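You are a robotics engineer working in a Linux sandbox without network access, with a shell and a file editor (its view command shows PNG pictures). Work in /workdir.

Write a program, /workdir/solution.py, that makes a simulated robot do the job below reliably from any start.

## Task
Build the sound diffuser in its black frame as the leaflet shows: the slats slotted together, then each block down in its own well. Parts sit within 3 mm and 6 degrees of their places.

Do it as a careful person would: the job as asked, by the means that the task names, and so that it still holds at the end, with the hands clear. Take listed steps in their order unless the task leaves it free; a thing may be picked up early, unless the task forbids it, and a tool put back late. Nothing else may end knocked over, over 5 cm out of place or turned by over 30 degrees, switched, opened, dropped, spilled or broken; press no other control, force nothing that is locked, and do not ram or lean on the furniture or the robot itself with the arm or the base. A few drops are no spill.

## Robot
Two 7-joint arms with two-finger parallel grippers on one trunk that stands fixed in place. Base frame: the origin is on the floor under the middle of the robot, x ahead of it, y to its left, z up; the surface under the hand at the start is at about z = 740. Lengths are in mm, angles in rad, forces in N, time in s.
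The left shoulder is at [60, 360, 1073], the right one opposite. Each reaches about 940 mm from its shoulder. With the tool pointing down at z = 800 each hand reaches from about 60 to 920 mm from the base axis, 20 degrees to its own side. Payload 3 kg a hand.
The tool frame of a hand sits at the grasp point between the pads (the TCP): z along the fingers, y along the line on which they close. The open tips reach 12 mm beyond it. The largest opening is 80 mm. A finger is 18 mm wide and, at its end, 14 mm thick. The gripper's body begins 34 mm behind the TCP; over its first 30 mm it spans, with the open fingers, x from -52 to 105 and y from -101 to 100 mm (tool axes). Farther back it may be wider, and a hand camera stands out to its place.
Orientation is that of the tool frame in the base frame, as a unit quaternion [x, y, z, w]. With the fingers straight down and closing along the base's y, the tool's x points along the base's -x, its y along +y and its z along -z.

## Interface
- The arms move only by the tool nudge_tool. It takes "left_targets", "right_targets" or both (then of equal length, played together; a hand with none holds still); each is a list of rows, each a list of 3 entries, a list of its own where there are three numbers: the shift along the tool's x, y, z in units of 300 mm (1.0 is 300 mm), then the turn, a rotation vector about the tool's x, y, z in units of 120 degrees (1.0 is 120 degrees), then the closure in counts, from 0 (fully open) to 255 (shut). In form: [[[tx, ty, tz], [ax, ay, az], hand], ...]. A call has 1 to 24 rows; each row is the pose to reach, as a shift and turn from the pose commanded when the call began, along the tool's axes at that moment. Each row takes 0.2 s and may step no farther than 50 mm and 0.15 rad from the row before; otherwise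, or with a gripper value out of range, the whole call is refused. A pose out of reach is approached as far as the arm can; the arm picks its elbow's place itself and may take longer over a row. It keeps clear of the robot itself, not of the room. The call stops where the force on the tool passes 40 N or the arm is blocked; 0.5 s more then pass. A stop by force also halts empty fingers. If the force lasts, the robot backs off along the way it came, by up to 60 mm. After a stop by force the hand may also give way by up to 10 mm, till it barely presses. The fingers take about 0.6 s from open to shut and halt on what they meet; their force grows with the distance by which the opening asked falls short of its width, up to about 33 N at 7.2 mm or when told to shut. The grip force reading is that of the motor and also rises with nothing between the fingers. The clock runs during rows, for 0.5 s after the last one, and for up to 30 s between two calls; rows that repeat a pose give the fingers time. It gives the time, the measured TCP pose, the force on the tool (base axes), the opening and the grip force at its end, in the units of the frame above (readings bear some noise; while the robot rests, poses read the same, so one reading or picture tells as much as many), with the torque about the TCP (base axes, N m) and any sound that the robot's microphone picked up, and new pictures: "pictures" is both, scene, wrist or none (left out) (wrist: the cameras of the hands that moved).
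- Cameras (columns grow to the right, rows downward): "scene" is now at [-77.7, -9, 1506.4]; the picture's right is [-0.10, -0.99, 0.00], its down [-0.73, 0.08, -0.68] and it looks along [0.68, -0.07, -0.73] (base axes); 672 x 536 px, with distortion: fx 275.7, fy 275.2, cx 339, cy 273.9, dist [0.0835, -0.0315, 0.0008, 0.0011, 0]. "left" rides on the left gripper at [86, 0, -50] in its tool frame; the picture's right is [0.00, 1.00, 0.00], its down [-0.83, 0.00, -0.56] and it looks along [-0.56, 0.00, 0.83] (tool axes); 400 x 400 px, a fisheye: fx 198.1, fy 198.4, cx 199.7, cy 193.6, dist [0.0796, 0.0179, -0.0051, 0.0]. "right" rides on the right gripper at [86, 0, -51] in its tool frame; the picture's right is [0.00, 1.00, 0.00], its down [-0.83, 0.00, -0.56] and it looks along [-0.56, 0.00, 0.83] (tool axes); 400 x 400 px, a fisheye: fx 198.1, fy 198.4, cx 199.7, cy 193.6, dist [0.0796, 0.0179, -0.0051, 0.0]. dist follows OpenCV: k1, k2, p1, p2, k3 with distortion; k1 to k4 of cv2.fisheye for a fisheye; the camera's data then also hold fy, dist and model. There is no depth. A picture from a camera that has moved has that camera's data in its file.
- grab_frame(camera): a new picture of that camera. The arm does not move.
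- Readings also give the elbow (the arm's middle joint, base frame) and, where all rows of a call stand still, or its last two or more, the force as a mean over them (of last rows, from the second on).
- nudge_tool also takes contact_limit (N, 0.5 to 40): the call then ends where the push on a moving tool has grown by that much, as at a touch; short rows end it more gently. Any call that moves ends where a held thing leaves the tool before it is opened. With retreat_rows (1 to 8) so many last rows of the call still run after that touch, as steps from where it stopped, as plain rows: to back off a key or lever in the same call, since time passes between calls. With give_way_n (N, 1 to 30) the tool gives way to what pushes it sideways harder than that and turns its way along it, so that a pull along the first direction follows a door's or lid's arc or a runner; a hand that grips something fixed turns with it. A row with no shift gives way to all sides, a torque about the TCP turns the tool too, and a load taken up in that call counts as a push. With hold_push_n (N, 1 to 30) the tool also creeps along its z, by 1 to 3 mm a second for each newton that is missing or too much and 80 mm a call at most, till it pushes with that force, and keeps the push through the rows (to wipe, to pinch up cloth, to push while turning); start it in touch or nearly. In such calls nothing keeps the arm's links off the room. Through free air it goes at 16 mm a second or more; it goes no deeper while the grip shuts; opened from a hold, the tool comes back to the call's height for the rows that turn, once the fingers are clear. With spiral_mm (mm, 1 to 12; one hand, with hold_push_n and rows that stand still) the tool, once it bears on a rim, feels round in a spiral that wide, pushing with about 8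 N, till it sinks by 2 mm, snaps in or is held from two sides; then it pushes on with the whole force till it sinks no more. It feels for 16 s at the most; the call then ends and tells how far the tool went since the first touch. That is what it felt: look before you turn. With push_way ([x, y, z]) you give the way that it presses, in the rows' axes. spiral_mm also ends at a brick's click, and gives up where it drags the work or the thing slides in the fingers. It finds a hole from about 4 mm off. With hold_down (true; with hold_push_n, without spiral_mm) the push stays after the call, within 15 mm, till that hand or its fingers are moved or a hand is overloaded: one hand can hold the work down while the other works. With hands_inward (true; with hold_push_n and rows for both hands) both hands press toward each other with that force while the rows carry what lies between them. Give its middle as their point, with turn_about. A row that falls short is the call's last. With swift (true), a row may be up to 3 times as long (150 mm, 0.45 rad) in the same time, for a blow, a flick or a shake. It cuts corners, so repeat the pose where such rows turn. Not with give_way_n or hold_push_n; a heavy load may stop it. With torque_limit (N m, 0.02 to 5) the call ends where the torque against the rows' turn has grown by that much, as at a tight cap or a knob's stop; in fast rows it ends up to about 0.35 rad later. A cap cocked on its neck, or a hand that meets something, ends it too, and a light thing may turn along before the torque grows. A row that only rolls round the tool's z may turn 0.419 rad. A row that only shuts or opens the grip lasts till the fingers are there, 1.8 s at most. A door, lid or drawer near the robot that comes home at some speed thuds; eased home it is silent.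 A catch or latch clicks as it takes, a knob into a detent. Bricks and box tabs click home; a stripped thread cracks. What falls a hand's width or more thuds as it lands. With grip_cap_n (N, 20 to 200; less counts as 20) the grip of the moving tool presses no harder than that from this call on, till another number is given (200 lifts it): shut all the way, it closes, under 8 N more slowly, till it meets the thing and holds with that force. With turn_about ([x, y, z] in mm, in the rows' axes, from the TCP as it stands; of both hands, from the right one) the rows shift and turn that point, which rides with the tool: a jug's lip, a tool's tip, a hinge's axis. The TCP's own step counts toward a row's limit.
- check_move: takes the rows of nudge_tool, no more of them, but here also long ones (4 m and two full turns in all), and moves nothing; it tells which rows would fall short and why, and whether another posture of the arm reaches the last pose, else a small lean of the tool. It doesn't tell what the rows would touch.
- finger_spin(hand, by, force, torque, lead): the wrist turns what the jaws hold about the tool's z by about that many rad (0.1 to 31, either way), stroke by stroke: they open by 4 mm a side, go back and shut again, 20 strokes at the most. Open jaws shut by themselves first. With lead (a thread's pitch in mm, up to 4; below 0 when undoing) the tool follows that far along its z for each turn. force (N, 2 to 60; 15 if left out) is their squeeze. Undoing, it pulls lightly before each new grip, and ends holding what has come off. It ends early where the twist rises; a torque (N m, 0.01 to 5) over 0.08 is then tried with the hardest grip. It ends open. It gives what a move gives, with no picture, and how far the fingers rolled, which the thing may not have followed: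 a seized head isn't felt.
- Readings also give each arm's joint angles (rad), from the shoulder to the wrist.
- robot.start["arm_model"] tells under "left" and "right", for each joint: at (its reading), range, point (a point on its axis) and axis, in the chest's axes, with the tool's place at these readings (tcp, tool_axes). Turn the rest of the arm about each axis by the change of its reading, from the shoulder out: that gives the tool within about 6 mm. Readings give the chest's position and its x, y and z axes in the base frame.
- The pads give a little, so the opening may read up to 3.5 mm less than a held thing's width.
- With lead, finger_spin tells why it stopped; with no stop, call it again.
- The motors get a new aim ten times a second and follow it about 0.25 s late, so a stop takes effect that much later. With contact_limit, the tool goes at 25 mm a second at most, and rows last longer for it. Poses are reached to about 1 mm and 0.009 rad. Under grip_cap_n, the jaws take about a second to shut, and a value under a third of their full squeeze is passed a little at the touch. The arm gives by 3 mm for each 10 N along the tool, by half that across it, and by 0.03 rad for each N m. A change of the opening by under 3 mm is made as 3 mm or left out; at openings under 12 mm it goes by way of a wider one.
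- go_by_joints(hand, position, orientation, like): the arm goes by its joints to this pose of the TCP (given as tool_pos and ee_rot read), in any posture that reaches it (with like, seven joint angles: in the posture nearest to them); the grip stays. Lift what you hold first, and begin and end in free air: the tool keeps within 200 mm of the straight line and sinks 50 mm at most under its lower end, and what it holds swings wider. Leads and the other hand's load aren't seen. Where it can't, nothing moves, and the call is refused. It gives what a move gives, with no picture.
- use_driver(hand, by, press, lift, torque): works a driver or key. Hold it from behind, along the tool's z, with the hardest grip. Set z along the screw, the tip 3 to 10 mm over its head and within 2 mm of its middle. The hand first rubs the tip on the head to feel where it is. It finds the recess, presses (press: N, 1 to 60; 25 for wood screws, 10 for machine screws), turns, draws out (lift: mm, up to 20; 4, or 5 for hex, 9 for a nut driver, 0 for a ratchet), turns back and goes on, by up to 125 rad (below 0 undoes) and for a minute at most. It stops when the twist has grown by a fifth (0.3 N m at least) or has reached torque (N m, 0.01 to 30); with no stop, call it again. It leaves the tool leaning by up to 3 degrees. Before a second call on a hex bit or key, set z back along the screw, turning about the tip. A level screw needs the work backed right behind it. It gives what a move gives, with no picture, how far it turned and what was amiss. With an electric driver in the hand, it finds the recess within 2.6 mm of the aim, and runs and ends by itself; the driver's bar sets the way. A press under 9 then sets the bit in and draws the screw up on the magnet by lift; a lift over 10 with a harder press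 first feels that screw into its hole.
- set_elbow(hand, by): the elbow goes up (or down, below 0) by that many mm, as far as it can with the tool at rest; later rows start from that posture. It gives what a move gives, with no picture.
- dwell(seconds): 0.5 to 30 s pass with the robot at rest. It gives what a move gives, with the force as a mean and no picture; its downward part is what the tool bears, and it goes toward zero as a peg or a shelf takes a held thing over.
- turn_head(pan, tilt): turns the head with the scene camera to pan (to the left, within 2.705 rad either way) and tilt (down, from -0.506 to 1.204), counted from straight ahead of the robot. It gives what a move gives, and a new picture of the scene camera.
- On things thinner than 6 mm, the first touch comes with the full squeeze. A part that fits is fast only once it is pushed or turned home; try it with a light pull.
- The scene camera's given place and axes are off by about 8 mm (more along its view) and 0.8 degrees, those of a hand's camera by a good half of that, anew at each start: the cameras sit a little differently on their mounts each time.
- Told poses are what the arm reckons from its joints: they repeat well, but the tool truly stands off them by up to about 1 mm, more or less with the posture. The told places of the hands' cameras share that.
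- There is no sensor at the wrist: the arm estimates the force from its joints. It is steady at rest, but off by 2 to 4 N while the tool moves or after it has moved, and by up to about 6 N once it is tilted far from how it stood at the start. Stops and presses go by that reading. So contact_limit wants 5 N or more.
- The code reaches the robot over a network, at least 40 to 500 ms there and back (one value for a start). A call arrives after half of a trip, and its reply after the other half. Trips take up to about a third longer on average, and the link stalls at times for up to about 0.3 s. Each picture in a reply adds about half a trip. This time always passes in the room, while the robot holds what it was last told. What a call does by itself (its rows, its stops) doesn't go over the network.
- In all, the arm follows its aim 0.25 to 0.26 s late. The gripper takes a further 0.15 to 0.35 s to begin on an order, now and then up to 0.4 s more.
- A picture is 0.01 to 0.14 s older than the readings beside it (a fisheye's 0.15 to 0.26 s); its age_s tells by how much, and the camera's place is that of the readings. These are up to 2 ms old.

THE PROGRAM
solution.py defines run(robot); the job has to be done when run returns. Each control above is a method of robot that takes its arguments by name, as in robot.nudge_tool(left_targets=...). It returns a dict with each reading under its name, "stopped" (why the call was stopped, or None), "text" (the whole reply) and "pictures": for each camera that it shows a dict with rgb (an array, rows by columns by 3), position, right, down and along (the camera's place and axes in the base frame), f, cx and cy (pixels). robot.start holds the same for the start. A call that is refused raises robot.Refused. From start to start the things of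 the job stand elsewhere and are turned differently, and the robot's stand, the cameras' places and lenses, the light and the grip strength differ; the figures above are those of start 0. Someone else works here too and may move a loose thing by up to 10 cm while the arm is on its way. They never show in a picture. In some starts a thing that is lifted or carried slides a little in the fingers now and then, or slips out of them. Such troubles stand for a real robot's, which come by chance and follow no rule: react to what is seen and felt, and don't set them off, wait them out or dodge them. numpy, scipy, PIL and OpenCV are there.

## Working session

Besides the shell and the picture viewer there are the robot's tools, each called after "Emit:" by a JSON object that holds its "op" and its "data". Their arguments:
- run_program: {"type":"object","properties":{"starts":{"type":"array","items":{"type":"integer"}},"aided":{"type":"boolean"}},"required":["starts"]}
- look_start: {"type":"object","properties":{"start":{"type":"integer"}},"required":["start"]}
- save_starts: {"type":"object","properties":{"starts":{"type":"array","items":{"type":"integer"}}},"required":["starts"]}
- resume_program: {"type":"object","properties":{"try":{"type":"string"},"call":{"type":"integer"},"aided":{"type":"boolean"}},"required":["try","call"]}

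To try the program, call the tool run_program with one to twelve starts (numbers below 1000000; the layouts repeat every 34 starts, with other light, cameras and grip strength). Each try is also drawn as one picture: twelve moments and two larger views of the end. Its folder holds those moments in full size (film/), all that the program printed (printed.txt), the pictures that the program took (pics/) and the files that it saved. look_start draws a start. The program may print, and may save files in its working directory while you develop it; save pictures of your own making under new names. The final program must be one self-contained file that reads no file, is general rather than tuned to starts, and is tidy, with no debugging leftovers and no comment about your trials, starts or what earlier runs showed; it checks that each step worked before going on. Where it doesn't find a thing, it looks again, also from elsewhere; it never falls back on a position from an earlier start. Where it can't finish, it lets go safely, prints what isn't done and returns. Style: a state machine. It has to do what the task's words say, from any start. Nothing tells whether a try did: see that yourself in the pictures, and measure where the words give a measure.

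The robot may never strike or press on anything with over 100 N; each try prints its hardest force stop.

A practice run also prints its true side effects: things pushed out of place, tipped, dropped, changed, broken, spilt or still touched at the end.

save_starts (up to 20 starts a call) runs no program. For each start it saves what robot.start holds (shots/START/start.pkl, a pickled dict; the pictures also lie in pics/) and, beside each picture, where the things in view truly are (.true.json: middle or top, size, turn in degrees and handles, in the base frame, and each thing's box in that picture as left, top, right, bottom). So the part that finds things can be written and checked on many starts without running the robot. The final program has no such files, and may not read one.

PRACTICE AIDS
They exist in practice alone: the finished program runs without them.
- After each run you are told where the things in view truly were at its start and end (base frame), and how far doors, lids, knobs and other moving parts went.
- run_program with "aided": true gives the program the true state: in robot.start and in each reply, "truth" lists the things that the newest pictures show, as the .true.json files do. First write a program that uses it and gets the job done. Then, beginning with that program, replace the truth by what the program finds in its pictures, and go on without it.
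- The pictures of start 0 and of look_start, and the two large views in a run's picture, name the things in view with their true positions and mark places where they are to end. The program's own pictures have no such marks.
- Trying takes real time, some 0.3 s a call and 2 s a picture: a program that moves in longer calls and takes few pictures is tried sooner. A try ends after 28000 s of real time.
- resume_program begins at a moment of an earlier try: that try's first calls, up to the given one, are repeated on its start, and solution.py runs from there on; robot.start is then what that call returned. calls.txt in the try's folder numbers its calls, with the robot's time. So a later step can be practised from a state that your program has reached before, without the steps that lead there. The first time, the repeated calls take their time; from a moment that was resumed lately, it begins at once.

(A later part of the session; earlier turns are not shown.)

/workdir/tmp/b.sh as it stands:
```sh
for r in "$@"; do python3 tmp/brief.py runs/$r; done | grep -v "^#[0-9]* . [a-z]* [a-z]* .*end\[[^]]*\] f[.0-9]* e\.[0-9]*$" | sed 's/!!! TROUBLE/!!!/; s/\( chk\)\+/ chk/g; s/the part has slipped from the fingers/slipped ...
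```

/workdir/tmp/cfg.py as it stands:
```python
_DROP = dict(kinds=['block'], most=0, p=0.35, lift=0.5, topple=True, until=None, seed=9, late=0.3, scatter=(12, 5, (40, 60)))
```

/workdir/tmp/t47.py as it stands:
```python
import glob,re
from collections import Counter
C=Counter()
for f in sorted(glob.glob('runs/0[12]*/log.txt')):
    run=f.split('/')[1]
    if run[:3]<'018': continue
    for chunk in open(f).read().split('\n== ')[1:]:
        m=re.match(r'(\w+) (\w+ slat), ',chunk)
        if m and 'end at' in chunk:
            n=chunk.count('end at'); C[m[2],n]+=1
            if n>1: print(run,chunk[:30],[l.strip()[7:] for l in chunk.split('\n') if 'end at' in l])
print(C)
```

Emit:
{"op": "run_program", "data": {"starts": [122,123,124,125,126,127,128,129,130,131,132,133]}}

```text
start 122: the program ran to its end; ended at 981 s after 395 calls; force stops 0; side effects: none; picture: runs/030_start122/film.png
truly, at the start (base frame, mm): long slat middle [784.0, 205.0, 758.0], turned -90.0 degrees; long slat middle [820.0, 205.0, 758.0], turned -90.0 degrees; short slat middle [640.0, 205.0, 758.0], turned -90.0 degrees; short slat middle [676.0, 205.0, 758.0], turned -90.0 degrees; short slat middle [712.0, 205.0, 758.0], turned -90.0 degrees; short slat middle [748.0, 205.0, 758.0], turned -90.0 degrees; white wooden block middle [655.0, -425.0, 766.0], turned -90.0 degrees; white wooden block middle [576.0, -328.0, 762.0], turned -111.0 degrees; white wooden block middle [655.0, -285.0, 766.0], turned -90.0 degrees; white wooden block middle [725.0, -425.0, 766.0], turned -90.0 degrees; orange wooden block middle [725.0, -355.0, 776.0], turned -90.0 degrees; orange wooden block middle [725.0, -285.0, 776.0], turned -90.0 degrees; orange wooden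 block middle [795.0, -425.0, 776.0], turned -90.0 degrees; orange wooden block middle [795.0, -355.0, 776.0], turned -90.0 degrees; green wooden block middle [795.0, -285.0, 786.0], turned -90.0 degrees; green wooden block middle [865.0, -425.0, 786.0], turned -90.0 degrees
truly, at the end (base frame, mm): long slat middle [733.0, -91.0, 772.0], turned -90.0 degrees; short slat middle [711.0, -23.0, 772.0], turned 0.0 degrees; short slat middle [711.0, -69.0, 772.0], turned -180.0 degrees; short slat middle [711.0, -114.0, 772.0], turned 0.0 degrees; short slat middle [711.0, -159.0, 772.0], turned -180.0 degrees; white wooden block middle [755.0, -45.0, 780.0], turned -90.0 degrees; white wooden block middle [665.0, -1.0, 780.0], turned -90.0 degrees; white wooden block middle [711.0, -181.0, 780.0], turned -90.0 degrees; white wooden block middle [665.0, -92.0, 780.0], turned -90.0 degrees; orange wooden block middle [755.0, -137.0, 790.0], turned -90.0 degrees; orange wooden block middle [710.0, -1.0, 790.0], turned -90.0 degrees; orange wooden block middle [665.0, -47.0, 790.0], turned -90.0 degrees; orange wooden block middle [666.0, -181.0, 790.0], turned -90.0 degrees; green wooden block middle [755.0, -1.0, 800.0], turned -90.0 degrees; green wooden block middle [755.0, -181.0, 800.0], turned -90.0 degrees; green wooden block middle [710.0, -136.0, 800.0], turned -90.0 degrees
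The diffuser is built.

start 123: the program ran to its end; ended at 1176 s after 421 calls; force stops 0; side effects: none; picture: runs/030_start123/film.png
truly, at the start (base frame, mm): long slat middle [684.0, 255.0, 758.0], turned -90.0 degrees; long slat middle [720.0, 255.0, 758.0], turned -90.0 degrees; short slat middle [540.0, 255.0, 758.0], turned -90.0 degrees; short slat middle [576.0, 255.0, 758.0], turned -90.0 degrees; short slat middle [612.0, 255.0, 758.0], turned -90.0 degrees; short slat middle [648.0, 255.0, 758.0], turned -90.0 degrees; white wooden block middle [555.0, -375.0, 766.0], turned -90.0 degrees; white wooden block middle [489.0, -277.0, 762.0], turned 173.0 degrees; white wooden block middle [431.0, -213.0, 762.0], turned -37.0 degrees; white wooden block middle [625.0, -375.0, 766.0], turned -90.0 degrees; orange wooden block middle [625.0, -305.0, 776.0], turned -90.0 degrees; orange wooden block middle [625.0, -235.0, 776.0], turned -90.0 degrees; orange wooden block middle [695.0, -375.0, 776.0], turned -90.0 degrees; orange wooden block middle [695.0, -305.0, 776.0], turned -90.0 degrees; green wooden block middle [695.0, -235.0, 786.0], turned -90.0 degrees; green wooden block middle [765.0, -375.0, 786.0], turned -90.0 degrees
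truly, at the end (base frame, mm): long slat middle [632.0, -40.0, 772.0], turned -90.0 degrees; short slat middle [610.0, 28.0, 772.0], turned 0.0 degrees; short slat middle [610.0, -17.0, 772.0], turned -180.0 degrees; short slat middle [610.0, -63.0, 772.0], turned 180.0 degrees; short slat middle [610.0, -107.0, 772.0], turned 0.0 degrees; white wooden block middle [654.0, 5.0, 780.0], turned -90.0 degrees; white wooden block middle [609.0, -130.0, 780.0], turned 180.0 degrees; white wooden block middle [564.0, 50.0, 780.0], turned 0.0 degrees; white wooden block middle [565.0, -40.0, 780.0], turned -90.0 degrees; orange wooden block middle [654.0, -85.0, 790.0], turned -90.0 degrees; orange wooden block middle [609.0, 50.0, 790.0], turned -90.0 degrees; orange wooden block middle [564.0, 5.0, 790.0], turned -90.0 degrees; orange wooden block middle [565.0, -130.0, 790.0], turned -90.0 degrees; green wooden block middle [654.0, 51.0, 800.0], turned -90.0 degrees; green wooden block middle [655.0, -130.0, 800.0], turned -90.0 degrees; green wooden block middle [609.0, -85.0, 800.0], turned -90.0 degrees
Trouble: the fingers have missed the white block.
The diffuser is built.

start 124: the program ran to its end; ended at 965 s after 394 calls; force stops 0; side effects: none; picture: runs/030_start124/film.png
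truly, at the start (base frame, mm): long slat middle [684.0, 255.0, 758.0], turned -90.0 degrees; long slat middle [720.0, 255.0, 758.0], turned -90.0 degrees; short slat middle [540.0, 255.0, 758.0], turned -90.0 degrees; short slat middle [576.0, 255.0, 758.0], turned -90.0 degrees; short slat middle [612.0, 255.0, 758.0], turned -90.0 degrees; short slat middle [648.0, 255.0, 758.0], turned -90.0 degrees; white wooden block middle [566.0, -416.0, 766.0], turned -85.0 degrees; white wooden block middle [565.0, -263.0, 766.0], turned 108.0 degrees; white wooden block middle [456.0, -276.0, 762.0], turned -126.0 degrees; white wooden block middle [636.0, -410.0, 766.0], turned -85.0 degrees; orange wooden block middle [630.0, -341.0, 776.0], turned -85.0 degrees; orange wooden block middle [624.0, -271.0, 776.0], turned -85.0 degrees; orange wooden block middle [706.0, -405.0, 776.0], turned -85.0 degrees; orange wooden block middle [700.0, -335.0, 776.0], turned -85.0 degrees; green wooden block middle [694.0, -265.0, 786.0], turned -85.0 degrees; green wooden block middle [775.0, -399.0, 786.0], turned -85.0 degrees
truly, at the end (base frame, mm): long slat middle [632.0, -40.0, 772.0], turned -90.0 degrees; short slat middle [610.0, 28.0, 772.0], turned 0.0 degrees; short slat middle [610.0, -17.0, 772.0], turned -180.0 degrees; short slat middle [609.0, -62.0, 772.0], turned 0.0 degrees; short slat middle [609.0, -107.0, 772.0], turned 0.0 degrees; white wooden block middle [654.0, 5.0, 780.0], turned -90.0 degrees; white wooden block middle [609.0, -130.0, 780.0], turned 90.0 degrees; white wooden block middle [565.0, 50.0, 780.0], turned -90.0 degrees; white wooden block middle [564.0, -41.0, 780.0], turned -90.0 degrees; orange wooden block middle [654.0, -84.0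, 790.0], turned -90.0 degrees; orange wooden block middle [609.0, 50.0, 790.0], turned -90.0 degrees; orange wooden block middle [564.0, 6.0, 790.0], turned -90.0 degrees; orange wooden block middle [564.0, -130.0, 790.0], turned -90.0 degrees; green wooden block middle [654.0, 50.0, 800.0], turned -90.0 degrees; green wooden block middle [655.0, -129.0, 800.0], turned -90.0 degrees; green wooden block middle [609.0, -85.0, 800.0], turned -90.0 degrees
Trouble: the fingers have missed the white block.
The diffuser is built.

start 125: the program ran to its end; ended at 945 s after 419 calls; force stops 0; side effects: none; picture: runs/030_start125/film.png
truly, at the start (base frame, mm): long slat middle [784.0, 305.0, 758.0], turned -90.0 degrees; long slat middle [820.0, 305.0, 758.0], turned -90.0 degrees; short slat middle [640.0, 305.0, 758.0], turned -90.0 degrees; short slat middle [676.0, 305.0, 758.0], turned -90.0 degrees; short slat middle [712.0, 305.0, 758.0], turned -90.0 degrees; short slat middle [748.0, 305.0, 758.0], turned -90.0 degrees; white wooden block middle [655.0, -325.0, 766.0], turned -90.0 degrees; white wooden block middle [577.0, -153.0, 762.0], turned 120.0 degrees; white wooden block middle [545.0, -233.0, 762.0], turned -86.0 degrees; white wooden block middle [725.0, -325.0, 766.0], turned -90.0 degrees; orange wooden block middle [725.0, -255.0, 776.0], turned -90.0 degrees; orange wooden block middle [725.0, -185.0, 776.0], turned -90.0 degrees; orange wooden block middle [795.0, -325.0, 776.0], turned -90.0 degrees; orange wooden block middle [795.0, -255.0, 776.0], turned -90.0 degrees; green wooden block middle [795.0, -185.0, 786.0], turned -90.0 degrees; green wooden block middle [865.0, -325.0, 786.0], turned -90.0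 degrees
truly, at the end (base frame, mm): long slat middle [733.0, 10.0, 772.0], turned -90.0 degrees; long slat middle [687.0, 10.0, 772.0], turned -90.0 degrees; short slat middle [710.0, 77.0, 772.0], turned 0.0 degrees; short slat middle [710.0, 32.0, 772.0], turned -180.0 degrees; short slat middle [710.0, -13.0, 772.0], turned -180.0 degrees; white wooden block middle [665.0, 100.0, 780.0], turned -90.0 degrees; white wooden block middle [756.0, 55.0, 780.0], turned 90.0 degrees; white wooden block middle [711.0, -80.0, 780.0], turned -90.0 degrees; white wooden block middle [665.0, 10.0, 780.0], turned -90.0 degrees; orange wooden block middle [756.0, -34.0, 790.0], turned -90.0 degrees; orange wooden block middle [710.0, 101.0, 790.0], turned -90.0 degrees; orange wooden block middle [665.0, 55.0, 790.0], turned -89.0 degrees; orange wooden block middle [665.0, -81.0, 790.0], turned -90.0 degrees; green wooden block middle [755.0, 101.0, 800.0], turned -90.0 degrees; green wooden block middle [755.0, -80.0, 800.0], turned -90.0 degrees; green wooden block middle [710.0, -35.0, 800.0], turned -90.0 degrees
The diffuser is built.

start 126: the program ran to its end; ended at 968 s after 415 calls; force stops 0; side effects: none; picture: runs/030_start126/film.png
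truly, at the start (base frame, mm): long slat middle [684.0, 255.0, 758.0], turned -90.0 degrees; long slat middle [720.0, 255.0, 758.0], turned -90.0 degrees; short slat middle [540.0, 255.0, 758.0], turned -90.0 degrees; short slat middle [576.0, 255.0, 758.0], turned -90.0 degrees; short slat middle [612.0, 255.0, 758.0], turned -90.0 degrees; short slat middle [648.0, 255.0, 758.0], turned -90.0 degrees; white wooden block middle [561.0, -367.0, 766.0], turned -91.0 degrees; white wooden block middle [495.0, -220.0, 762.0], turned -81.0 degrees; white wooden block middle [430.0, -320.0, 762.0], turned 158.0 degrees; white wooden block middle [631.0, -368.0, 766.0], turned -91.0 degrees; orange wooden block middle [632.0, -298.0, 776.0], turned -91.0 degrees; orange wooden block middle [633.0, -228.0, 776.0], turned -91.0 degrees; orange wooden block middle [701.0, -369.0, 776.0], turned -91.0 degrees; orange wooden block middle [702.0, -299.0, 776.0], turned -91.0 degrees; green wooden block middle [703.0, -229.0, 786.0], turned -91.0 degrees; green wooden block middle [771.0, -370.0, 786.0], turned -91.0 degrees
truly, at the end (base frame, mm): long slat middle [632.0, -39.0, 772.0], turned -90.0 degrees; short slat middle [610.0, 28.0, 772.0], turned 0.0 degrees; short slat middle [610.0, -17.0, 772.0], turned 0.0 degrees; short slat middle [610.0, -62.0, 772.0], turned 0.0 degrees; short slat middle [610.0, -107.0, 772.0], turned 0.0 degrees; white wooden block middle [655.0, 6.0, 780.0], turned -90.0 degrees; white wooden block middle [566.0, 51.0, 780.0], turned -90.0 degrees; white wooden block middle [611.0, -130.0, 780.0], turned -180.0 degrees; white wooden block middle [565.0, -39.0, 780.0], turned -90.0 degrees; orange wooden block middle [655.0, -84.0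, 790.0], turned -91.0 degrees; orange wooden block middle [610.0, 51.0, 790.0], turned -90.0 degrees; orange wooden block middle [565.0, 6.0, 790.0], turned -90.0 degrees; orange wooden block middle [565.0, -130.0, 790.0], turned -90.0 degrees; green wooden block middle [654.0, 51.0, 800.0], turned -90.0 degrees; green wooden block middle [656.0, -130.0, 800.0], turned -90.0 degrees; green wooden block middle [611.0, -84.0, 800.0], turned -90.0 degrees
Trouble: the fingers have missed the white block.
The diffuser is built.

start 127: the program ran to its end; ended at 970 s after 369 calls; force stops 0; side effects: none; picture: runs/030_start127/film.png
truly, at the start (base frame, mm): long slat middle [734.0, 255.0, 758.0], turned -90.0 degrees; long slat middle [770.0, 255.0, 758.0], turned -90.0 degrees; short slat middle [590.0, 255.0, 758.0], turned -90.0 degrees; short slat middle [626.0, 255.0, 758.0], turned -90.0 degrees; short slat middle [662.0, 255.0, 758.0], turned -90.0 degrees; short slat middle [698.0, 255.0, 758.0], turned -90.0 degrees; white wooden block middle [605.0, -383.0, 766.0], turned -94.0 degrees; white wooden block middle [493.0, -270.0, 762.0], turned 46.0 degrees; white wooden block middle [602.0, -274.0, 766.0], turned 102.0 degrees; white wooden block middle [675.0, -388.0, 766.0], turned -94.0 degrees; orange wooden block middle [680.0, -318.0, 776.0], turned -94.0 degrees; orange wooden block middle [685.0, -249.0, 776.0], turned -94.0 degrees; orange wooden block middle [744.0, -393.0, 776.0], turned -94.0 degrees; orange wooden block middle [749.0, -323.0, 776.0], turned -94.0 degrees; green wooden block middle [754.0, -254.0, 786.0], turned -94.0 degrees; green wooden block middle [814.0, -398.0, 786.0], turned -94.0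 degrees
truly, at the end (base frame, mm): long slat middle [682.0, -40.0, 772.0], turned -90.0 degrees; short slat middle [660.0, 28.0, 772.0], turned 0.0 degrees; short slat middle [660.0, -18.0, 772.0], turned 0.0 degrees; short slat middle [660.0, -63.0, 772.0], turned 0.0 degrees; short slat middle [660.0, -108.0, 772.0], turned 0.0 degrees; white wooden block middle [704.0, 6.0, 780.0], turned -90.0 degrees; white wooden block middle [614.0, 50.0, 780.0], turned 90.0 degrees; white wooden block middle [660.0, -130.0, 780.0], turned 90.0 degrees; white wooden block middle [614.0, -41.0, 780.0], turned -91.0 degrees; orange wooden block middle [704.0, -85.0, 790.0], turned -90.0 degrees; orange wooden block middle [660.0, 50.0, 790.0], turned -90.0 degrees; orange wooden block middle [615.0, 6.0, 790.0], turned -90.0 degrees; orange wooden block middle [615.0, -131.0, 790.0], turned -90.0 degrees; green wooden block middle [704.0, 50.0, 800.0], turned -90.0 degrees; green wooden block middle [705.0, -130.0, 800.0], turned -90.0 degrees; green wooden block middle [660.0, -84.0, 800.0], turned -90.0 degrees
The diffuser is built.

start 128: the program ran to its end; ended at 1113 s after 450 calls; force stops 0; side effects: none; picture: runs/030_start128/film.png
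truly, at the start (base frame, mm): long slat middle [734.0, 255.0, 758.0], turned -90.0 degrees; long slat middle [770.0, 255.0, 758.0], turned -90.0 degrees; short slat middle [590.0, 255.0, 758.0], turned -90.0 degrees; short slat middle [626.0, 255.0, 758.0], turned -90.0 degrees; short slat middle [662.0, 255.0, 758.0], turned -90.0 degrees; short slat middle [698.0, 255.0, 758.0], turned -90.0 degrees; white wooden block middle [615.0, -367.0, 766.0], turned -91.0 degrees; white wooden block middle [533.0, -242.0, 762.0], turned 82.0 degrees; white wooden block middle [627.0, -286.0, 766.0], turned 68.0 degrees; white wooden block middle [685.0, -368.0, 766.0], turned -91.0 degrees; orange wooden block middle [686.0, -298.0, 776.0], turned -91.0 degrees; orange wooden block middle [688.0, -228.0, 776.0], turned -91.0 degrees; orange wooden block middle [755.0, -370.0, 776.0], turned -91.0 degrees; orange wooden block middle [756.0, -300.0, 776.0], turned -91.0 degrees; green wooden block middle [758.0, -230.0, 786.0], turned -91.0 degrees; green wooden block middle [825.0, -371.0, 786.0], turned -91.0 degrees
truly, at the end (base frame, mm): long slat middle [682.0, -40.0, 772.0], turned -90.0 degrees; short slat middle [660.0, 28.0, 772.0], turned 0.0 degrees; short slat middle [660.0, -17.0, 772.0], turned 0.0 degrees; short slat middle [660.0, -63.0, 772.0], turned 0.0 degrees; short slat middle [660.0, -108.0, 772.0], turned 0.0 degrees; white wooden block middle [706.0, 5.0, 780.0], turned -90.0 degrees; white wooden block middle [660.0, -130.0, 780.0], turned 90.0 degrees; white wooden block middle [615.0, 50.0, 780.0], turned 90.0 degrees; white wooden block middle [615.0, -41.0, 780.0], turned -90.0 degrees; orange wooden block middle [706.0, -85.0, 790.0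], turned -90.0 degrees; orange wooden block middle [659.0, 50.0, 790.0], turned -90.0 degrees; orange wooden block middle [615.0, 5.0, 790.0], turned -90.0 degrees; orange wooden block middle [614.0, -130.0, 790.0], turned -91.0 degrees; green wooden block middle [704.0, 50.0, 800.0], turned -90.0 degrees; green wooden block middle [705.0, -131.0, 800.0], turned -90.0 degrees; green wooden block middle [661.0, -85.0, 800.0], turned -90.0 degrees
Trouble: the fingers have met something near the orange block.
Trouble: the part has slipped from the fingers.
The diffuser is built.

start 129: the program ran to its end; ended at 960 s after 418 calls; force stops 0; side effects: none; picture: runs/030_start129/film.png
truly, at the start (base frame, mm): long slat middle [784.0, 155.0, 758.0], turned -90.0 degrees; long slat middle [820.0, 155.0, 758.0], turned -90.0 degrees; short slat middle [640.0, 155.0, 758.0], turned -90.0 degrees; short slat middle [676.0, 155.0, 758.0], turned -90.0 degrees; short slat middle [712.0, 155.0, 758.0], turned -90.0 degrees; short slat middle [748.0, 155.0, 758.0], turned -90.0 degrees; white wooden block middle [658.0, -470.0, 766.0], turned -89.0 degrees; white wooden block middle [555.0, -269.0, 762.0], turned 93.0 degrees; white wooden block middle [543.0, -335.0, 762.0], turned 39.0 degrees; white wooden block middle [728.0, -470.0, 766.0], turned -89.0 degrees; orange wooden block middle [727.0, -400.0, 776.0], turned -89.0 degrees; orange wooden block middle [727.0, -330.0, 776.0], turned -89.0 degrees; orange wooden block middle [798.0, -469.0, 776.0], turned -89.0 degrees; orange wooden block middle [797.0, -399.0, 776.0], turned -89.0 degrees; green wooden block middle [797.0, -329.0, 786.0], turned -89.0 degrees; green wooden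 block middle [868.0, -468.0, 786.0], turned -89.0 degrees
truly, at the end (base frame, mm): long slat middle [733.0, -140.0, 772.0], turned -90.0 degrees; short slat middle [711.0, -73.0, 772.0], turned 0.0 degrees; short slat middle [711.0, -118.0, 772.0], turned -180.0 degrees; short slat middle [711.0, -208.0, 772.0], turned -180.0 degrees; short slat middle [711.0, -163.0, 772.0], turned -180.0 degrees; white wooden block middle [711.0, -230.0, 780.0], turned -90.0 degrees; white wooden block middle [756.0, -95.0, 780.0], turned 90.0 degrees; white wooden block middle [665.0, -50.0, 780.0], turned 0.0 degrees; white wooden block middle [666.0, -141.0, 780.0], turned -90.0 degrees; orange wooden block middle [755.0, -185.0, 790.0], turned -90.0 degrees; orange wooden block middle [710.0, -50.0, 790.0], turned -90.0 degrees; orange wooden block middle [666.0, -95.0, 790.0], turned -90.0 degrees; orange wooden block middle [666.0, -230.0, 790.0], turned -90.0 degrees; green wooden block middle [755.0, -50.0, 800.0], turned -90.0 degrees; green wooden block middle [711.0, -185.0, 800.0], turned -90.0 degrees; green wooden block middle [755.0, -230.0, 800.0], turned -89.0 degrees
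Trouble: the part has slipped from the fingers.
The diffuser is built.

start 130: the program ran to its end; ended at 939 s after 401 calls; force stops 0; side effects: none; picture: runs/030_start130/film.png
truly, at the start (base frame, mm): long slat middle [684.0, 305.0, 758.0], turned -90.0 degrees; long slat middle [720.0, 305.0, 758.0], turned -90.0 degrees; short slat middle [540.0, 305.0, 758.0], turned -90.0 degrees; short slat middle [576.0, 305.0, 758.0], turned -90.0 degrees; short slat middle [612.0, 305.0, 758.0], turned -90.0 degrees; short slat middle [648.0, 305.0, 758.0], turned -90.0 degrees; white wooden block middle [555.0, -325.0, 766.0], turned -90.0 degrees; white wooden block middle [418.0, -175.0, 762.0], turned -171.0 degrees; white wooden block middle [488.0, -165.0, 762.0], turned 112.0 degrees; white wooden block middle [625.0, -325.0, 766.0], turned -90.0 degrees; orange wooden block middle [625.0, -255.0, 776.0], turned -90.0 degrees; orange wooden block middle [625.0, -185.0, 776.0], turned -90.0 degrees; orange wooden block middle [695.0, -325.0, 776.0], turned -90.0 degrees; orange wooden block middle [695.0, -255.0, 776.0], turned -90.0 degrees; green wooden block middle [695.0, -185.0, 786.0], turned -90.0 degrees; green wooden block middle [765.0, -325.0, 786.0], turned -90.0 degrees
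truly, at the end (base frame, mm): long slat middle [632.0, 10.0, 772.0], turned -90.0 degrees; long slat middle [587.0, 10.0, 772.0], turned -90.0 degrees; short slat middle [610.0, 78.0, 772.0], turned 0.0 degrees; short slat middle [610.0, 33.0, 772.0], turned -180.0 degrees; short slat middle [610.0, -12.0, 772.0], turned -180.0 degrees; short slat middle [610.0, -57.0, 772.0], turned -180.0 degrees; white wooden block middle [655.0, 55.0, 780.0], turned -90.0 degrees; white wooden block middle [610.0, -80.0, 780.0], turned -180.0 degrees; white wooden block middle [565.0, 99.0, 780.0], turned 90.0 degrees; white wooden block middle [564.0, 9.0, 780.0], turned -90.0 degrees; orange wooden block middle [655.0, -35.0, 790.0], turned -90.0 degrees; orange wooden block middle [609.0, 100.0, 790.0], turned -90.0 degrees; orange wooden block middle [565.0, 56.0, 790.0], turned -90.0 degrees; orange wooden block middle [566.0, -80.0, 790.0], turned -90.0 degrees; green wooden block middle [655.0, 101.0, 800.0], turned -90.0 degrees; green wooden block middle [656.0, -80.0, 800.0], turned -90.0 degrees
Trouble: the fingers have missed the white block.
The diffuser is built.

start 131: the program ran to its end; ended at 1036 s after 375 calls; force stops 0; side effects: none; picture: runs/030_start131/film.png
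truly, at the start (base frame, mm): long slat middle [734.0, 205.0, 758.0], turned -90.0 degrees; long slat middle [770.0, 205.0, 758.0], turned -90.0 degrees; short slat middle [590.0, 205.0, 758.0], turned -90.0 degrees; short slat middle [626.0, 205.0, 758.0], turned -90.0 degrees; short slat middle [662.0, 205.0, 758.0], turned -90.0 degrees; short slat middle [698.0, 205.0, 758.0], turned -90.0 degrees; white wooden block middle [603.0, -452.0, 766.0], turned -88.0 degrees; white wooden block middle [463.0, -269.0, 762.0], turned -113.0 degrees; white wooden block middle [524.0, -358.0, 762.0], turned -143.0 degrees; white wooden block middle [673.0, -450.0, 766.0], turned -88.0 degrees; orange wooden block middle [671.0, -380.0, 776.0], turned -88.0 degrees; orange wooden block middle [669.0, -310.0, 776.0], turned -88.0 degrees; orange wooden block middle [743.0, -448.0, 776.0], turned -88.0 degrees; orange wooden block middle [741.0, -378.0, 776.0], turned -88.0 degrees; green wooden block middle [739.0, -308.0, 786.0], turned -88.0 degrees; green wooden block middle [813.0, -446.0, 786.0], turned -88.0 degrees
truly, at the end (base frame, mm): long slat middle [682.0, -91.0, 772.0], turned -90.0 degrees; short slat middle [660.0, -23.0, 772.0], turned 0.0 degrees; short slat middle [660.0, -68.0, 772.0], turned 0.0 degrees; short slat middle [660.0, -113.0, 772.0], turned 0.0 degrees; short slat middle [660.0, -158.0, 772.0], turned 0.0 degrees; white wooden block middle [704.0, -46.0, 780.0], turned -90.0 degrees; white wooden block middle [659.0, -181.0, 780.0], turned -90.0 degrees; white wooden block middle [614.0, 0.0, 780.0], turned 180.0 degrees; white wooden block middle [615.0, -91.0, 780.0], turned -90.0 degrees; orange wooden block middle [705.0,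 -136.0, 790.0], turned -90.0 degrees; orange wooden block middle [660.0, 0.0, 790.0], turned -90.0 degrees; orange wooden block middle [614.0, -46.0, 790.0], turned -90.0 degrees; orange wooden block middle [615.0, -181.0, 790.0], turned -90.0 degrees; green wooden block middle [704.0, 0.0, 800.0], turned -90.0 degrees; green wooden block middle [660.0, -135.0, 800.0], turned -90.0 degrees; green wooden block middle [705.0, -181.0, 800.0], turned -90.0 degrees
The diffuser is built.

start 132: the program ran to its end; ended at 1005 s after 399 calls; force stops 0; side effects: none; picture: runs/030_start132/film.png
truly, at the start (base frame, mm): long slat middle [684.0, 355.0, 758.0], turned -90.0 degrees; long slat middle [720.0, 355.0, 758.0], turned -90.0 degrees; short slat middle [540.0, 355.0, 758.0], turned -90.0 degrees; short slat middle [576.0, 355.0, 758.0], turned -90.0 degrees; short slat middle [612.0, 355.0, 758.0], turned -90.0 degrees; short slat middle [648.0, 355.0, 758.0], turned -90.0 degrees; white wooden block middle [555.0, -275.0, 766.0], turned -90.0 degrees; white wooden block middle [437.0, -208.0, 762.0], turned -36.0 degrees; white wooden block middle [465.0, -138.0, 762.0], turned -170.0 degrees; white wooden block middle [625.0, -275.0, 766.0], turned -90.0 degrees; orange wooden block middle [625.0, -205.0, 776.0], turned -90.0 degrees; orange wooden block middle [625.0, -135.0, 776.0], turned -90.0 degrees; orange wooden block middle [695.0, -275.0, 776.0], turned -90.0 degrees; orange wooden block middle [695.0, -205.0, 776.0], turned -90.0 degrees; green wooden block middle [695.0, -135.0, 786.0], turned -90.0 degrees; green wooden block middle [765.0, -275.0, 786.0], turned -90.0 degrees
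truly, at the end (base frame, mm): long slat middle [632.0, 60.0, 772.0], turned -90.0 degrees; long slat middle [587.0, 60.0, 772.0], turned -90.0 degrees; short slat middle [610.0, 128.0, 772.0], turned 180.0 degrees; short slat middle [610.0, 83.0, 772.0], turned 180.0 degrees; short slat middle [610.0, 38.0, 772.0], turned 0.0 degrees; short slat middle [610.0, -7.0, 772.0], turned 0.0 degrees; white wooden block middle [655.0, 105.0, 780.0], turned -90.0 degrees; white wooden block middle [565.0, 151.0, 780.0], turned -1.0 degrees; white wooden block middle [609.0, -29.0, 780.0], turned 180.0 degrees; white wooden block middle [564.0, 60.0, 780.0], turned -90.0 degrees; orange wooden block middle [655.0, 15.0, 790.0], turned -90.0 degrees; orange wooden block middle [609.0, 150.0, 790.0], turned -90.0 degrees; orange wooden block middle [565.0, 105.0, 790.0], turned -91.0 degrees; orange wooden block middle [564.0, -29.0, 790.0], turned -90.0 degrees; green wooden block middle [656.0, 151.0, 800.0], turned -90.0 degrees; green wooden block middle [655.0, -30.0, 800.0], turned -90.0 degrees
Trouble: the fingers have missed the white block.
The diffuser is built.

start 133: the program ran to its end; ended at 1083 s after 406 calls; force stops 0; side effects: none; picture: runs/030_start133/film.png
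truly, at the start (base frame, mm): long slat middle [684.0, 355.0, 758.0], turned -90.0 degrees; long slat middle [720.0, 355.0, 758.0], turned -90.0 degrees; short slat middle [540.0, 355.0, 758.0], turned -90.0 degrees; short slat middle [576.0, 355.0, 758.0], turned -90.0 degrees; short slat middle [612.0, 355.0, 758.0], turned -90.0 degrees; short slat middle [648.0, 355.0, 758.0], turned -90.0 degrees; white wooden block middle [546.0, -293.0, 766.0], turned -92.0 degrees; white wooden block middle [549.0, -194.0, 766.0], turned -120.0 degrees; white wooden block middle [405.0, -81.0, 762.0], turned -103.0 degrees; white wooden block middle [616.0, -295.0, 766.0], turned -92.0 degrees; orange wooden block middle [618.0, -225.0, 776.0], turned -92.0 degrees; orange wooden block middle [620.0, -155.0, 776.0], turned -92.0 degrees; orange wooden block middle [686.0, -297.0, 776.0], turned -92.0 degrees; orange wooden block middle [688.0, -227.0, 776.0], turned -92.0 degrees; green wooden block middle [690.0, -157.0, 786.0], turned -92.0 degrees; green wooden block middle [756.0, -299.0, 786.0], turned -92.0 degrees
truly, at the end (base frame, mm): long slat middle [633.0, 60.0, 772.0], turned -90.0 degrees; long slat middle [588.0, 60.0, 772.0], turned -90.0 degrees; short slat middle [611.0, 128.0, 772.0], turned -180.0 degrees; short slat middle [611.0, 82.0, 772.0], turned -180.0 degrees; short slat middle [611.0, 37.0, 772.0], turned 180.0 degrees; short slat middle [611.0, -8.0, 772.0], turned 0.0 degrees; white wooden block middle [655.0, 105.0, 780.0], turned -90.0 degrees; white wooden block middle [565.0, 151.0, 780.0], turned -90.0 degrees; white wooden block middle [610.0, -30.0, 780.0], turned -90.0 degrees; white wooden block middle [566.0, 59.0, 780.0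], turned -90.0 degrees; orange wooden block middle [656.0, 14.0, 790.0], turned -90.0 degrees; orange wooden block middle [611.0, 150.0, 790.0], turned -90.0 degrees; orange wooden block middle [565.0, 105.0, 790.0], turned -90.0 degrees; orange wooden block middle [565.0, -30.0, 790.0], turned -89.0 degrees; green wooden block middle [655.0, 151.0, 800.0], turned -89.0 degrees; green wooden block middle [655.0, -30.0, 800.0], turned -90.0 degrees
Trouble: the fingers have missed the orange block.
The diffuser is built.
```

```bash
cd /workdir; sh tmp/b.sh 030_start123 030_start126 030_start128 030_start129 030_start133 029_start117 2>&1 | cut -c1-170 | grep -v INSPECT; python3 tmp/t47.py | tail -7 | cut -c1-250; python3 tmp/ins.py 030 | cut -c1-110 | grep -v "grip mark"
```

```text
runs/030_start123
 f.91 f.35 SURVEY f.8 miss{}
#155 R white r 2 c 5 l-0 y0: e.82 
 #157 !!! the fingers have missed the white block SURVEY f.8 miss{white: 1} J0.86+white block [ 444.7 -326.5 760.3][-0.5 -1. 82.5] 0.90
#273 R aside green l-0 y0: e.86 g.90 e.92
runs/030_start126
 f.91 f.38 SURVEY f.78 miss{}
#138 R white r 1 c 2 l-0 y0: e.85 
 #141 !!! the fingers have missed the white block SURVEY f.79 miss{white: 1} J0.94+white block [ 583.8 -302.5 764.2][-0. -0. -3.1] 0.94
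runs/030_start128
 f.63 f.31 SURVEY f.77 miss{}
#228 R orange r 2 c 1 l-0 y0: e.92 
 #230 !!! the fingers have met something near the orange block SURVEY f.81 miss{orange: 1} J0.9+orange block [ 673.9 -279.4 774.3][ 0. -0. 5.7] 0.91
#363 L brn r 2 c 2 l-5 y0: e.93 
 #368 !!! slipped SURVEY f.75 miss{brown: 1} J0.78+brown block [765.9 333. 761.5][-99.4 88.4 -97.3] 0.83
runs/030_start129
 f.76 f.28 SURVEY f.7 miss{}
#137 R white r 1 c 2 l-0 y90: e.81 
 #145 !!! slipped SURVEY f.67 miss{white: 1} J0.9+white block [ 557. -265.8 760.2][-0.4 -0.3 -1.6] 0.91
#363 L brn r 2 c 2 l-15 y0: e.93 g.68(2,7,-4deg) f.73 g.37 f.67 end[-0.4 0.4 19.1] g.69 f.73 g.50 f.7 end[ 1.1 -0.6 18.4] g.70(-4,-7,4deg) f.73 g.52 f.65 end[ 2.5 -0.9 -0
runs/030_start133
 f.91 f.3 SURVEY f.73 miss{}
#221 R orange r 2 c 1 l-0 y0: e.92 
 #223 !!! the fingers have missed the orange block SURVEY f.75 miss{orange: 1} J0.94+orange block [ 617.2 -248.4 775.3][-0. -0. -1.6] 0.94
#276 R aside green l-0 y0: e.9 g.90 e.92
runs/029_start117
 f.91 f.39 f.42 SURVEY f.79 miss{}
#156 R white r 2 c 5 l-0 y0: e.4 
 #161 !!! slipped SURVEY f.79 miss{white: 1} J0.87+white block [ 410.3 -129.8 756.5][-158.9 88.4 -25.2] 0.88
#178 R white r 2 c 5 l-0 y0: e.83 
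 #180 !!! the fingers have missed the white block SURVEY f.81 miss{white: 1} J0.91+white block [517.9 -40.6 760.8][-0. -0. 47.8] 0.91
#198 R white r 2 c 5 l-0 y180: e.83 
 #203 !!! slipped SURVEY f.81 miss{white: 1} J0.93+white block [512.7 -42.6 760.3][-0.6 -0.2 47.2] 0.93
#253 R aside white l-40 y90 o6: e.89 g.74 e.34 
 #266 !!! the white block is not where it was set down SURVEY f.77 miss{}
018_start67 left long slat, row 1 from [68 ['[-1.3 -1.8 20.4][0.2 3.7 0.5] tries 1', '[ 0.9 -0.2 -0.3][ 0.  -0.1  0.1] tries 1']
019_start74 left long slat, row 1 from [73 ['[-1.4 -0.7 20. ][-0.3  3.5  0.1] tries 1', '[-1.1 -0.7 19.6][-0.   2.9  0.2] tries 2', '[ 1.2 -0.4  0.3][ 0.1 -0.6  0. ] tries 2']
020_start72 left long slat, row 1 from [68 ['[-1.4 -0.4 10.8][-0.2  0.7  0.1] tries 0', '[-0.3 -0.5  0.1][-0.1 -0.7 -0. ] tries 1']
028_start104 left long slat, row 1 from [73 ['[-0.9 -0.6  7. ][-0.2  0.1  0.1] tries 0', '[ 0.7 -0.6  2.4][-0.3 -0.1  0.2] tries 1']
028_start107 left long slat, row 1 from [68 ['[-0.6 -1.   5.9][-0.6  0.1  0.2] tries 0', '[-0.3 -1.   6.9][-0.1  0.6  0.3] tries 1', '[ 0.7 -0.5  0.6][ 0.1 -0.3 -0. ] tries 2']
029_start116 left long slat, row 2 from [76 ['[-0.6 -0.8  5.3][-0.1  0.2  0.1] tries 0', '[-0.9 -1.   6.4][-0.2  0.2  0.1] tries 1', '[ 0.9 -1.   5.5][-0.2  0.2  0.1] tries 2', '[-2.  -0.9  5.1][-0.1  0.4  0.2] tries 3', '[-0.7 -0.8  6.2][-0.4  0.3  
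Counter({('short slat', 1): 202, ('long slat', 1): 92, ('long slat', 2): 3, ('long slat', 3): 2, ('long slat', 6): 1})
```

```bash
cd /workdir; ls; ls src tmp | head -100; cat tmp/build.sh; wc -l src/*.py
```

```text
pics
runs
shots
solution.py
src
start0
tmp
src:
a_model.py
b_vision.py
c_arm.py
d_bench.py
e_plan.py
f_job.py

tmp:
S.py
b.sh
brief.py
build.sh
cal.py
cal2.py
cal3.py
calls.py
cam.py
cfg.py
colstat.py
dbg.py
dev.py
e1.py
e2.py
e3.py
e4.py
e5.py
e6.py
e7.py
ed.py
fitdims.py
geo.py
grips.pkl
gs.py
ins.py
j6.npy
lib0.py
o.png
o1.txt
o1_old.txt
o2.txt
pic.py
replay.py
res0.pkl
res1.pkl
rp
sheet.py
sheet0.png
sheet1.png
sheet2.png
slips.py
src_ctx5
src_ctx6
src_ctx7
src_ctx8
src_ctx9
t.png
t1.png
t1.py
t10.py
t11.py
t12.py
t13.py
t14.py
t15.py
t16.py
t17.py
t18.py
t19.py
t2.py
t20.py
t21.py
t22.py
t23.py
t23b.py
t24.py
t25.py
t26.py
t27.py
t28.py
t3.py
t30.py
t31.py
t32.py
t33.py
t34.py
t35.py
t36.py
t36_0.pkl
t36_1.pkl
t36b.py
t37.py
t38.py
t39.py
t4.py
t40.py
t41.py
t42.py
t43.py
t44.py
cd /workdir; cat src/[a-f]_*.py > tmp/S.py
if [ "$1" = clean ]; then cp tmp/S.py solution.py; else cat tmp/S.py tmp/dev.py tmp/cfg.py > solution.py; fi
python3 -c "import ast;ast.parse(open('solution.py').read())"; python3 -m pyflakes tmp/S.py 2>/dev/null; wc -l solution.py
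  300 src/a_model.py
  369 src/b_vision.py
  176 src/c_arm.py
  294 src/d_bench.py
  315 src/e_plan.py
  382 src/f_job.py
 1836 total
```

```bash
cd /workdir; awk '/long slat, row 2/,/short slat/' runs/029_start116/log.txt | head -120
```

```text
== left long slat, row 2 from [769.4 205.3 758.5][-0.  -0.  89.9] to [638.  -89.8 772. ][ 0.   0.  90.1] grip [ 0.  0. 11.][  0.  -0. 180.] cost 0.5 open 25 slant 0
#50 t165 APPROACH
   examine long slat 0.85 moved [ 1.3 -0.4 -0.1][-0.  -0.   0.1]
#51 t169 GRASP
   touch 7 free short of end [0.2 0.3 0.3] F [-0.2, 2.1, 0.9] T [-0.29, 0.01, 0.09]
   width 4.5
#54 t178 CARRY
   grip 0.89 part moved in tool [ 0.5 -0.1  0.3][ 0.   0.3 -0. ]
   frame 0.85 [660.3 -89.8 740.3][-0.   0.1  0. ]
#56 t183 ALIGN
   touch 8 free short of end [ 0.4 -0.5  0.4] F [0.2, 1.6, 1.4] T [-0.32, 0.06, 0.09]
   grip 0.9 part moved in tool [ 0.  -0.4  0.1][-0.  0.  0.]
   frame 0.83 [660.  -89.9 740.2][-0.1 -0.1  0.1]
#59 t190 INSERT
   touch 14 free short of end [-0.4  0.1  1.5] F [-1.8, 3.8, 4.1] T [-0.53, 0.05, -0.02]
   touch 22 STOP short of end [ 0.6 -0.9 10.3] F [0.3, 1.3, 1.5] T [-0.34, 0.14, 0.05]
   end at [-0.6 -0.8  5.3][-0.1  0.2  0.1] tries 0
#64 t205 BACK_OUT
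#65 t207 CARRY
   grip 0.9 part moved in tool [ 1.2  0.1 -0.8][ 0.  -1.7 -0. ]
   frame 0.85 [660.2 -89.6 740.3][-0.   0.1  0. ]
#67 t210 ALIGN
   touch 8 free short of end [ 0.1  0.  -0.6] F [-0.1, 1.7, 0.8] T [-0.19, 0.03, 0.08]
   grip 0.87 part moved in tool [-0.2  0.  -0.1][ 0.  0. -0.]
   frame 0.83 [660.1 -89.7 740.2][-0.1 -0.1  0.1]
#70 t218 INSERT
   touch 14 free short of end [-0.5  0.   0.5] F [-2.5, 2.5, 2.6] T [-0.36, 0.17, 0.27]
   touch 22 free short of end [ 1.  -0.8 11.3] F [-5.7, 7.4, 19.6] T [-0.31, 0.25, 0.23]
   end at [-0.9 -1.   6.4][-0.2  0.2  0.1] tries 1
#75 t232 BACK_OUT
#76 t234 CARRY
   grip 0.87 part moved in tool [-0.1 -0.1  0.9][-0.  -1.5 -0. ]
   frame 0.86 [660.2 -89.8 740.3][0.  0.1 0. ]
#78 t237 ALIGN
   touch 8 free short of end [ 0.1 -0.3  0.2] F [0.1, 0.1, 0.7] T [-0.2, 0.08, 0.05]
   grip 0.88 part moved in tool [-0.1  0.2 -0.2][0. 0. 0.]
   frame 0.83 [660.2 -89.8 740.4][-0.1 -0.2  0. ]
#81 t245 INSERT
   touch 14 free short of end [-0.2 -0.7  1.3] F [-1.7, 1.0, 3.1] T [-0.5, 0.11, 0.23]
   touch 22 free short of end [ 1.  -0.3 10.4] F [-5.3, 5.5, 19.6] T [-0.31, 0.13, 0.06]
   end at [ 0.9 -1.   5.5][-0.2  0.2  0.1] tries 2
#86 t259 BACK_OUT
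#87 t261 CARRY
   grip 0.81 part moved in tool [-0.5 -0.   0.9][ 0.  -0.7 -0. ]
   frame 0.86 [660.4 -89.6 740.3][-0.   0.1  0. ]
#89 t264 ALIGN
   touch 8 free short of end [0.1 0.1 0.2] F [-0.6, 1.7, 1.4] T [-0.33, -0.06, -0.08]
   grip 0.86 part moved in tool [ 0.3 -0.2  0. ][ 0.  -0.  -0.1]
   frame 0.83 [660.2 -89.9 740.3][-0.1 -0.1  0.1]
#92 t272 INSERT
   touch 14 free short of end [-0.2 -0.7 -0. ] F [-1.8, 0.7, 1.5] T [-0.35, 0.23, 0.17]
   touch 22 free short of end [ 0.9 -0.9  9.9] F [-6.1, 5.9, 16.9] T [-0.38, 0.26, 0.11]
   end at [-2.  -0.9  5.1][-0.1  0.4  0.2] tries 3
#97 t286 BACK_OUT
#98 t287 CARRY
   grip 0.86 part moved in tool [-0.6 -0.  -1.2][ 0.  -1.3  0.1]
   frame 0.87 [660.3 -89.8 740.2][-0.  0.  0.]
#100 t291 ALIGN
   touch 8 free short of end [-0.  -0.2  0.6] F [-0.8, 0.8, 0.3] T [-0.16, 0.03, 0.09]
   grip 0.85 part moved in tool [ 0.2  0.4 -0.2][-0.  -0.   0.1]
   frame 0.83 [660.5 -89.7 740.2][-0.  -0.1  0.1]
#103 t298 INSERT
   touch 14 free short of end [-0.2 -0.3  0.5] F [-1.1, 2.6, 2.2] T [-0.58, 0.05, -0.09]
   touch 22 free short of end [ 1.7 -0.5 11.1] F [-5.7, 8.1, 20.8] T [-0.37, 0.16, -0.02]
   end at [-0.7 -0.8  6.2][-0.4  0.3  0.1] tries 4
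#108 t313 BACK_OUT
#109 t314 CARRY
   grip 0.85 part moved in tool [ 0.3 -0.4 -0.2][ 0.  -1.5 -0.1]
   frame 0.88 [660.3 -89.7 740.3][-0.   0.1  0. ]
#111 t318 ALIGN
   touch 8 free short of end [ 0.2 -0.1  0.4] F [-1.1, 1.3, 0.2] T [-0.28, -0.06, 0.0]
   grip 0.82 part moved in tool [-0.1  0.3 -0.1][-0.   0.   0.1]
   frame 0.85 [660.5 -89.9 740.2][-0.1 -0.2  0.1]
#114 t325 INSERT
   touch 14 free short of end [-1.4  0.5  0.7] F [-5.4, 5.6, 4.2] T [-0.33, 0.06, 0.02]
   touch 22 free short of end [ 0.1 -0.4  3.4] F [-2.7, 2.6, 7.7] T [-0.17, 0.06, 0.07]
   end at [-0.4 -1.  -1.6][ 0.1 -0.   0. ] tries 5
#119 t340 RELEASE
#121 t344 CHECK
   frame 0.9 [661.1 -90.6 740.1][0.  0.  0.1]
   examine long slat 0.96 moved [-0.1 -0.2 -0.4][-0.   0.  -0.1]
#121 t344 PLAN
== left short slat, column 1 from [590.  205.3 756.7][ -0.    0.  -89.8] to [661.  -23.1 772.1][0.  0.  0.1] grip [ 0.  0. 11.][ 0. -0.  0.] cost 0.8 open 25 slant 0
```

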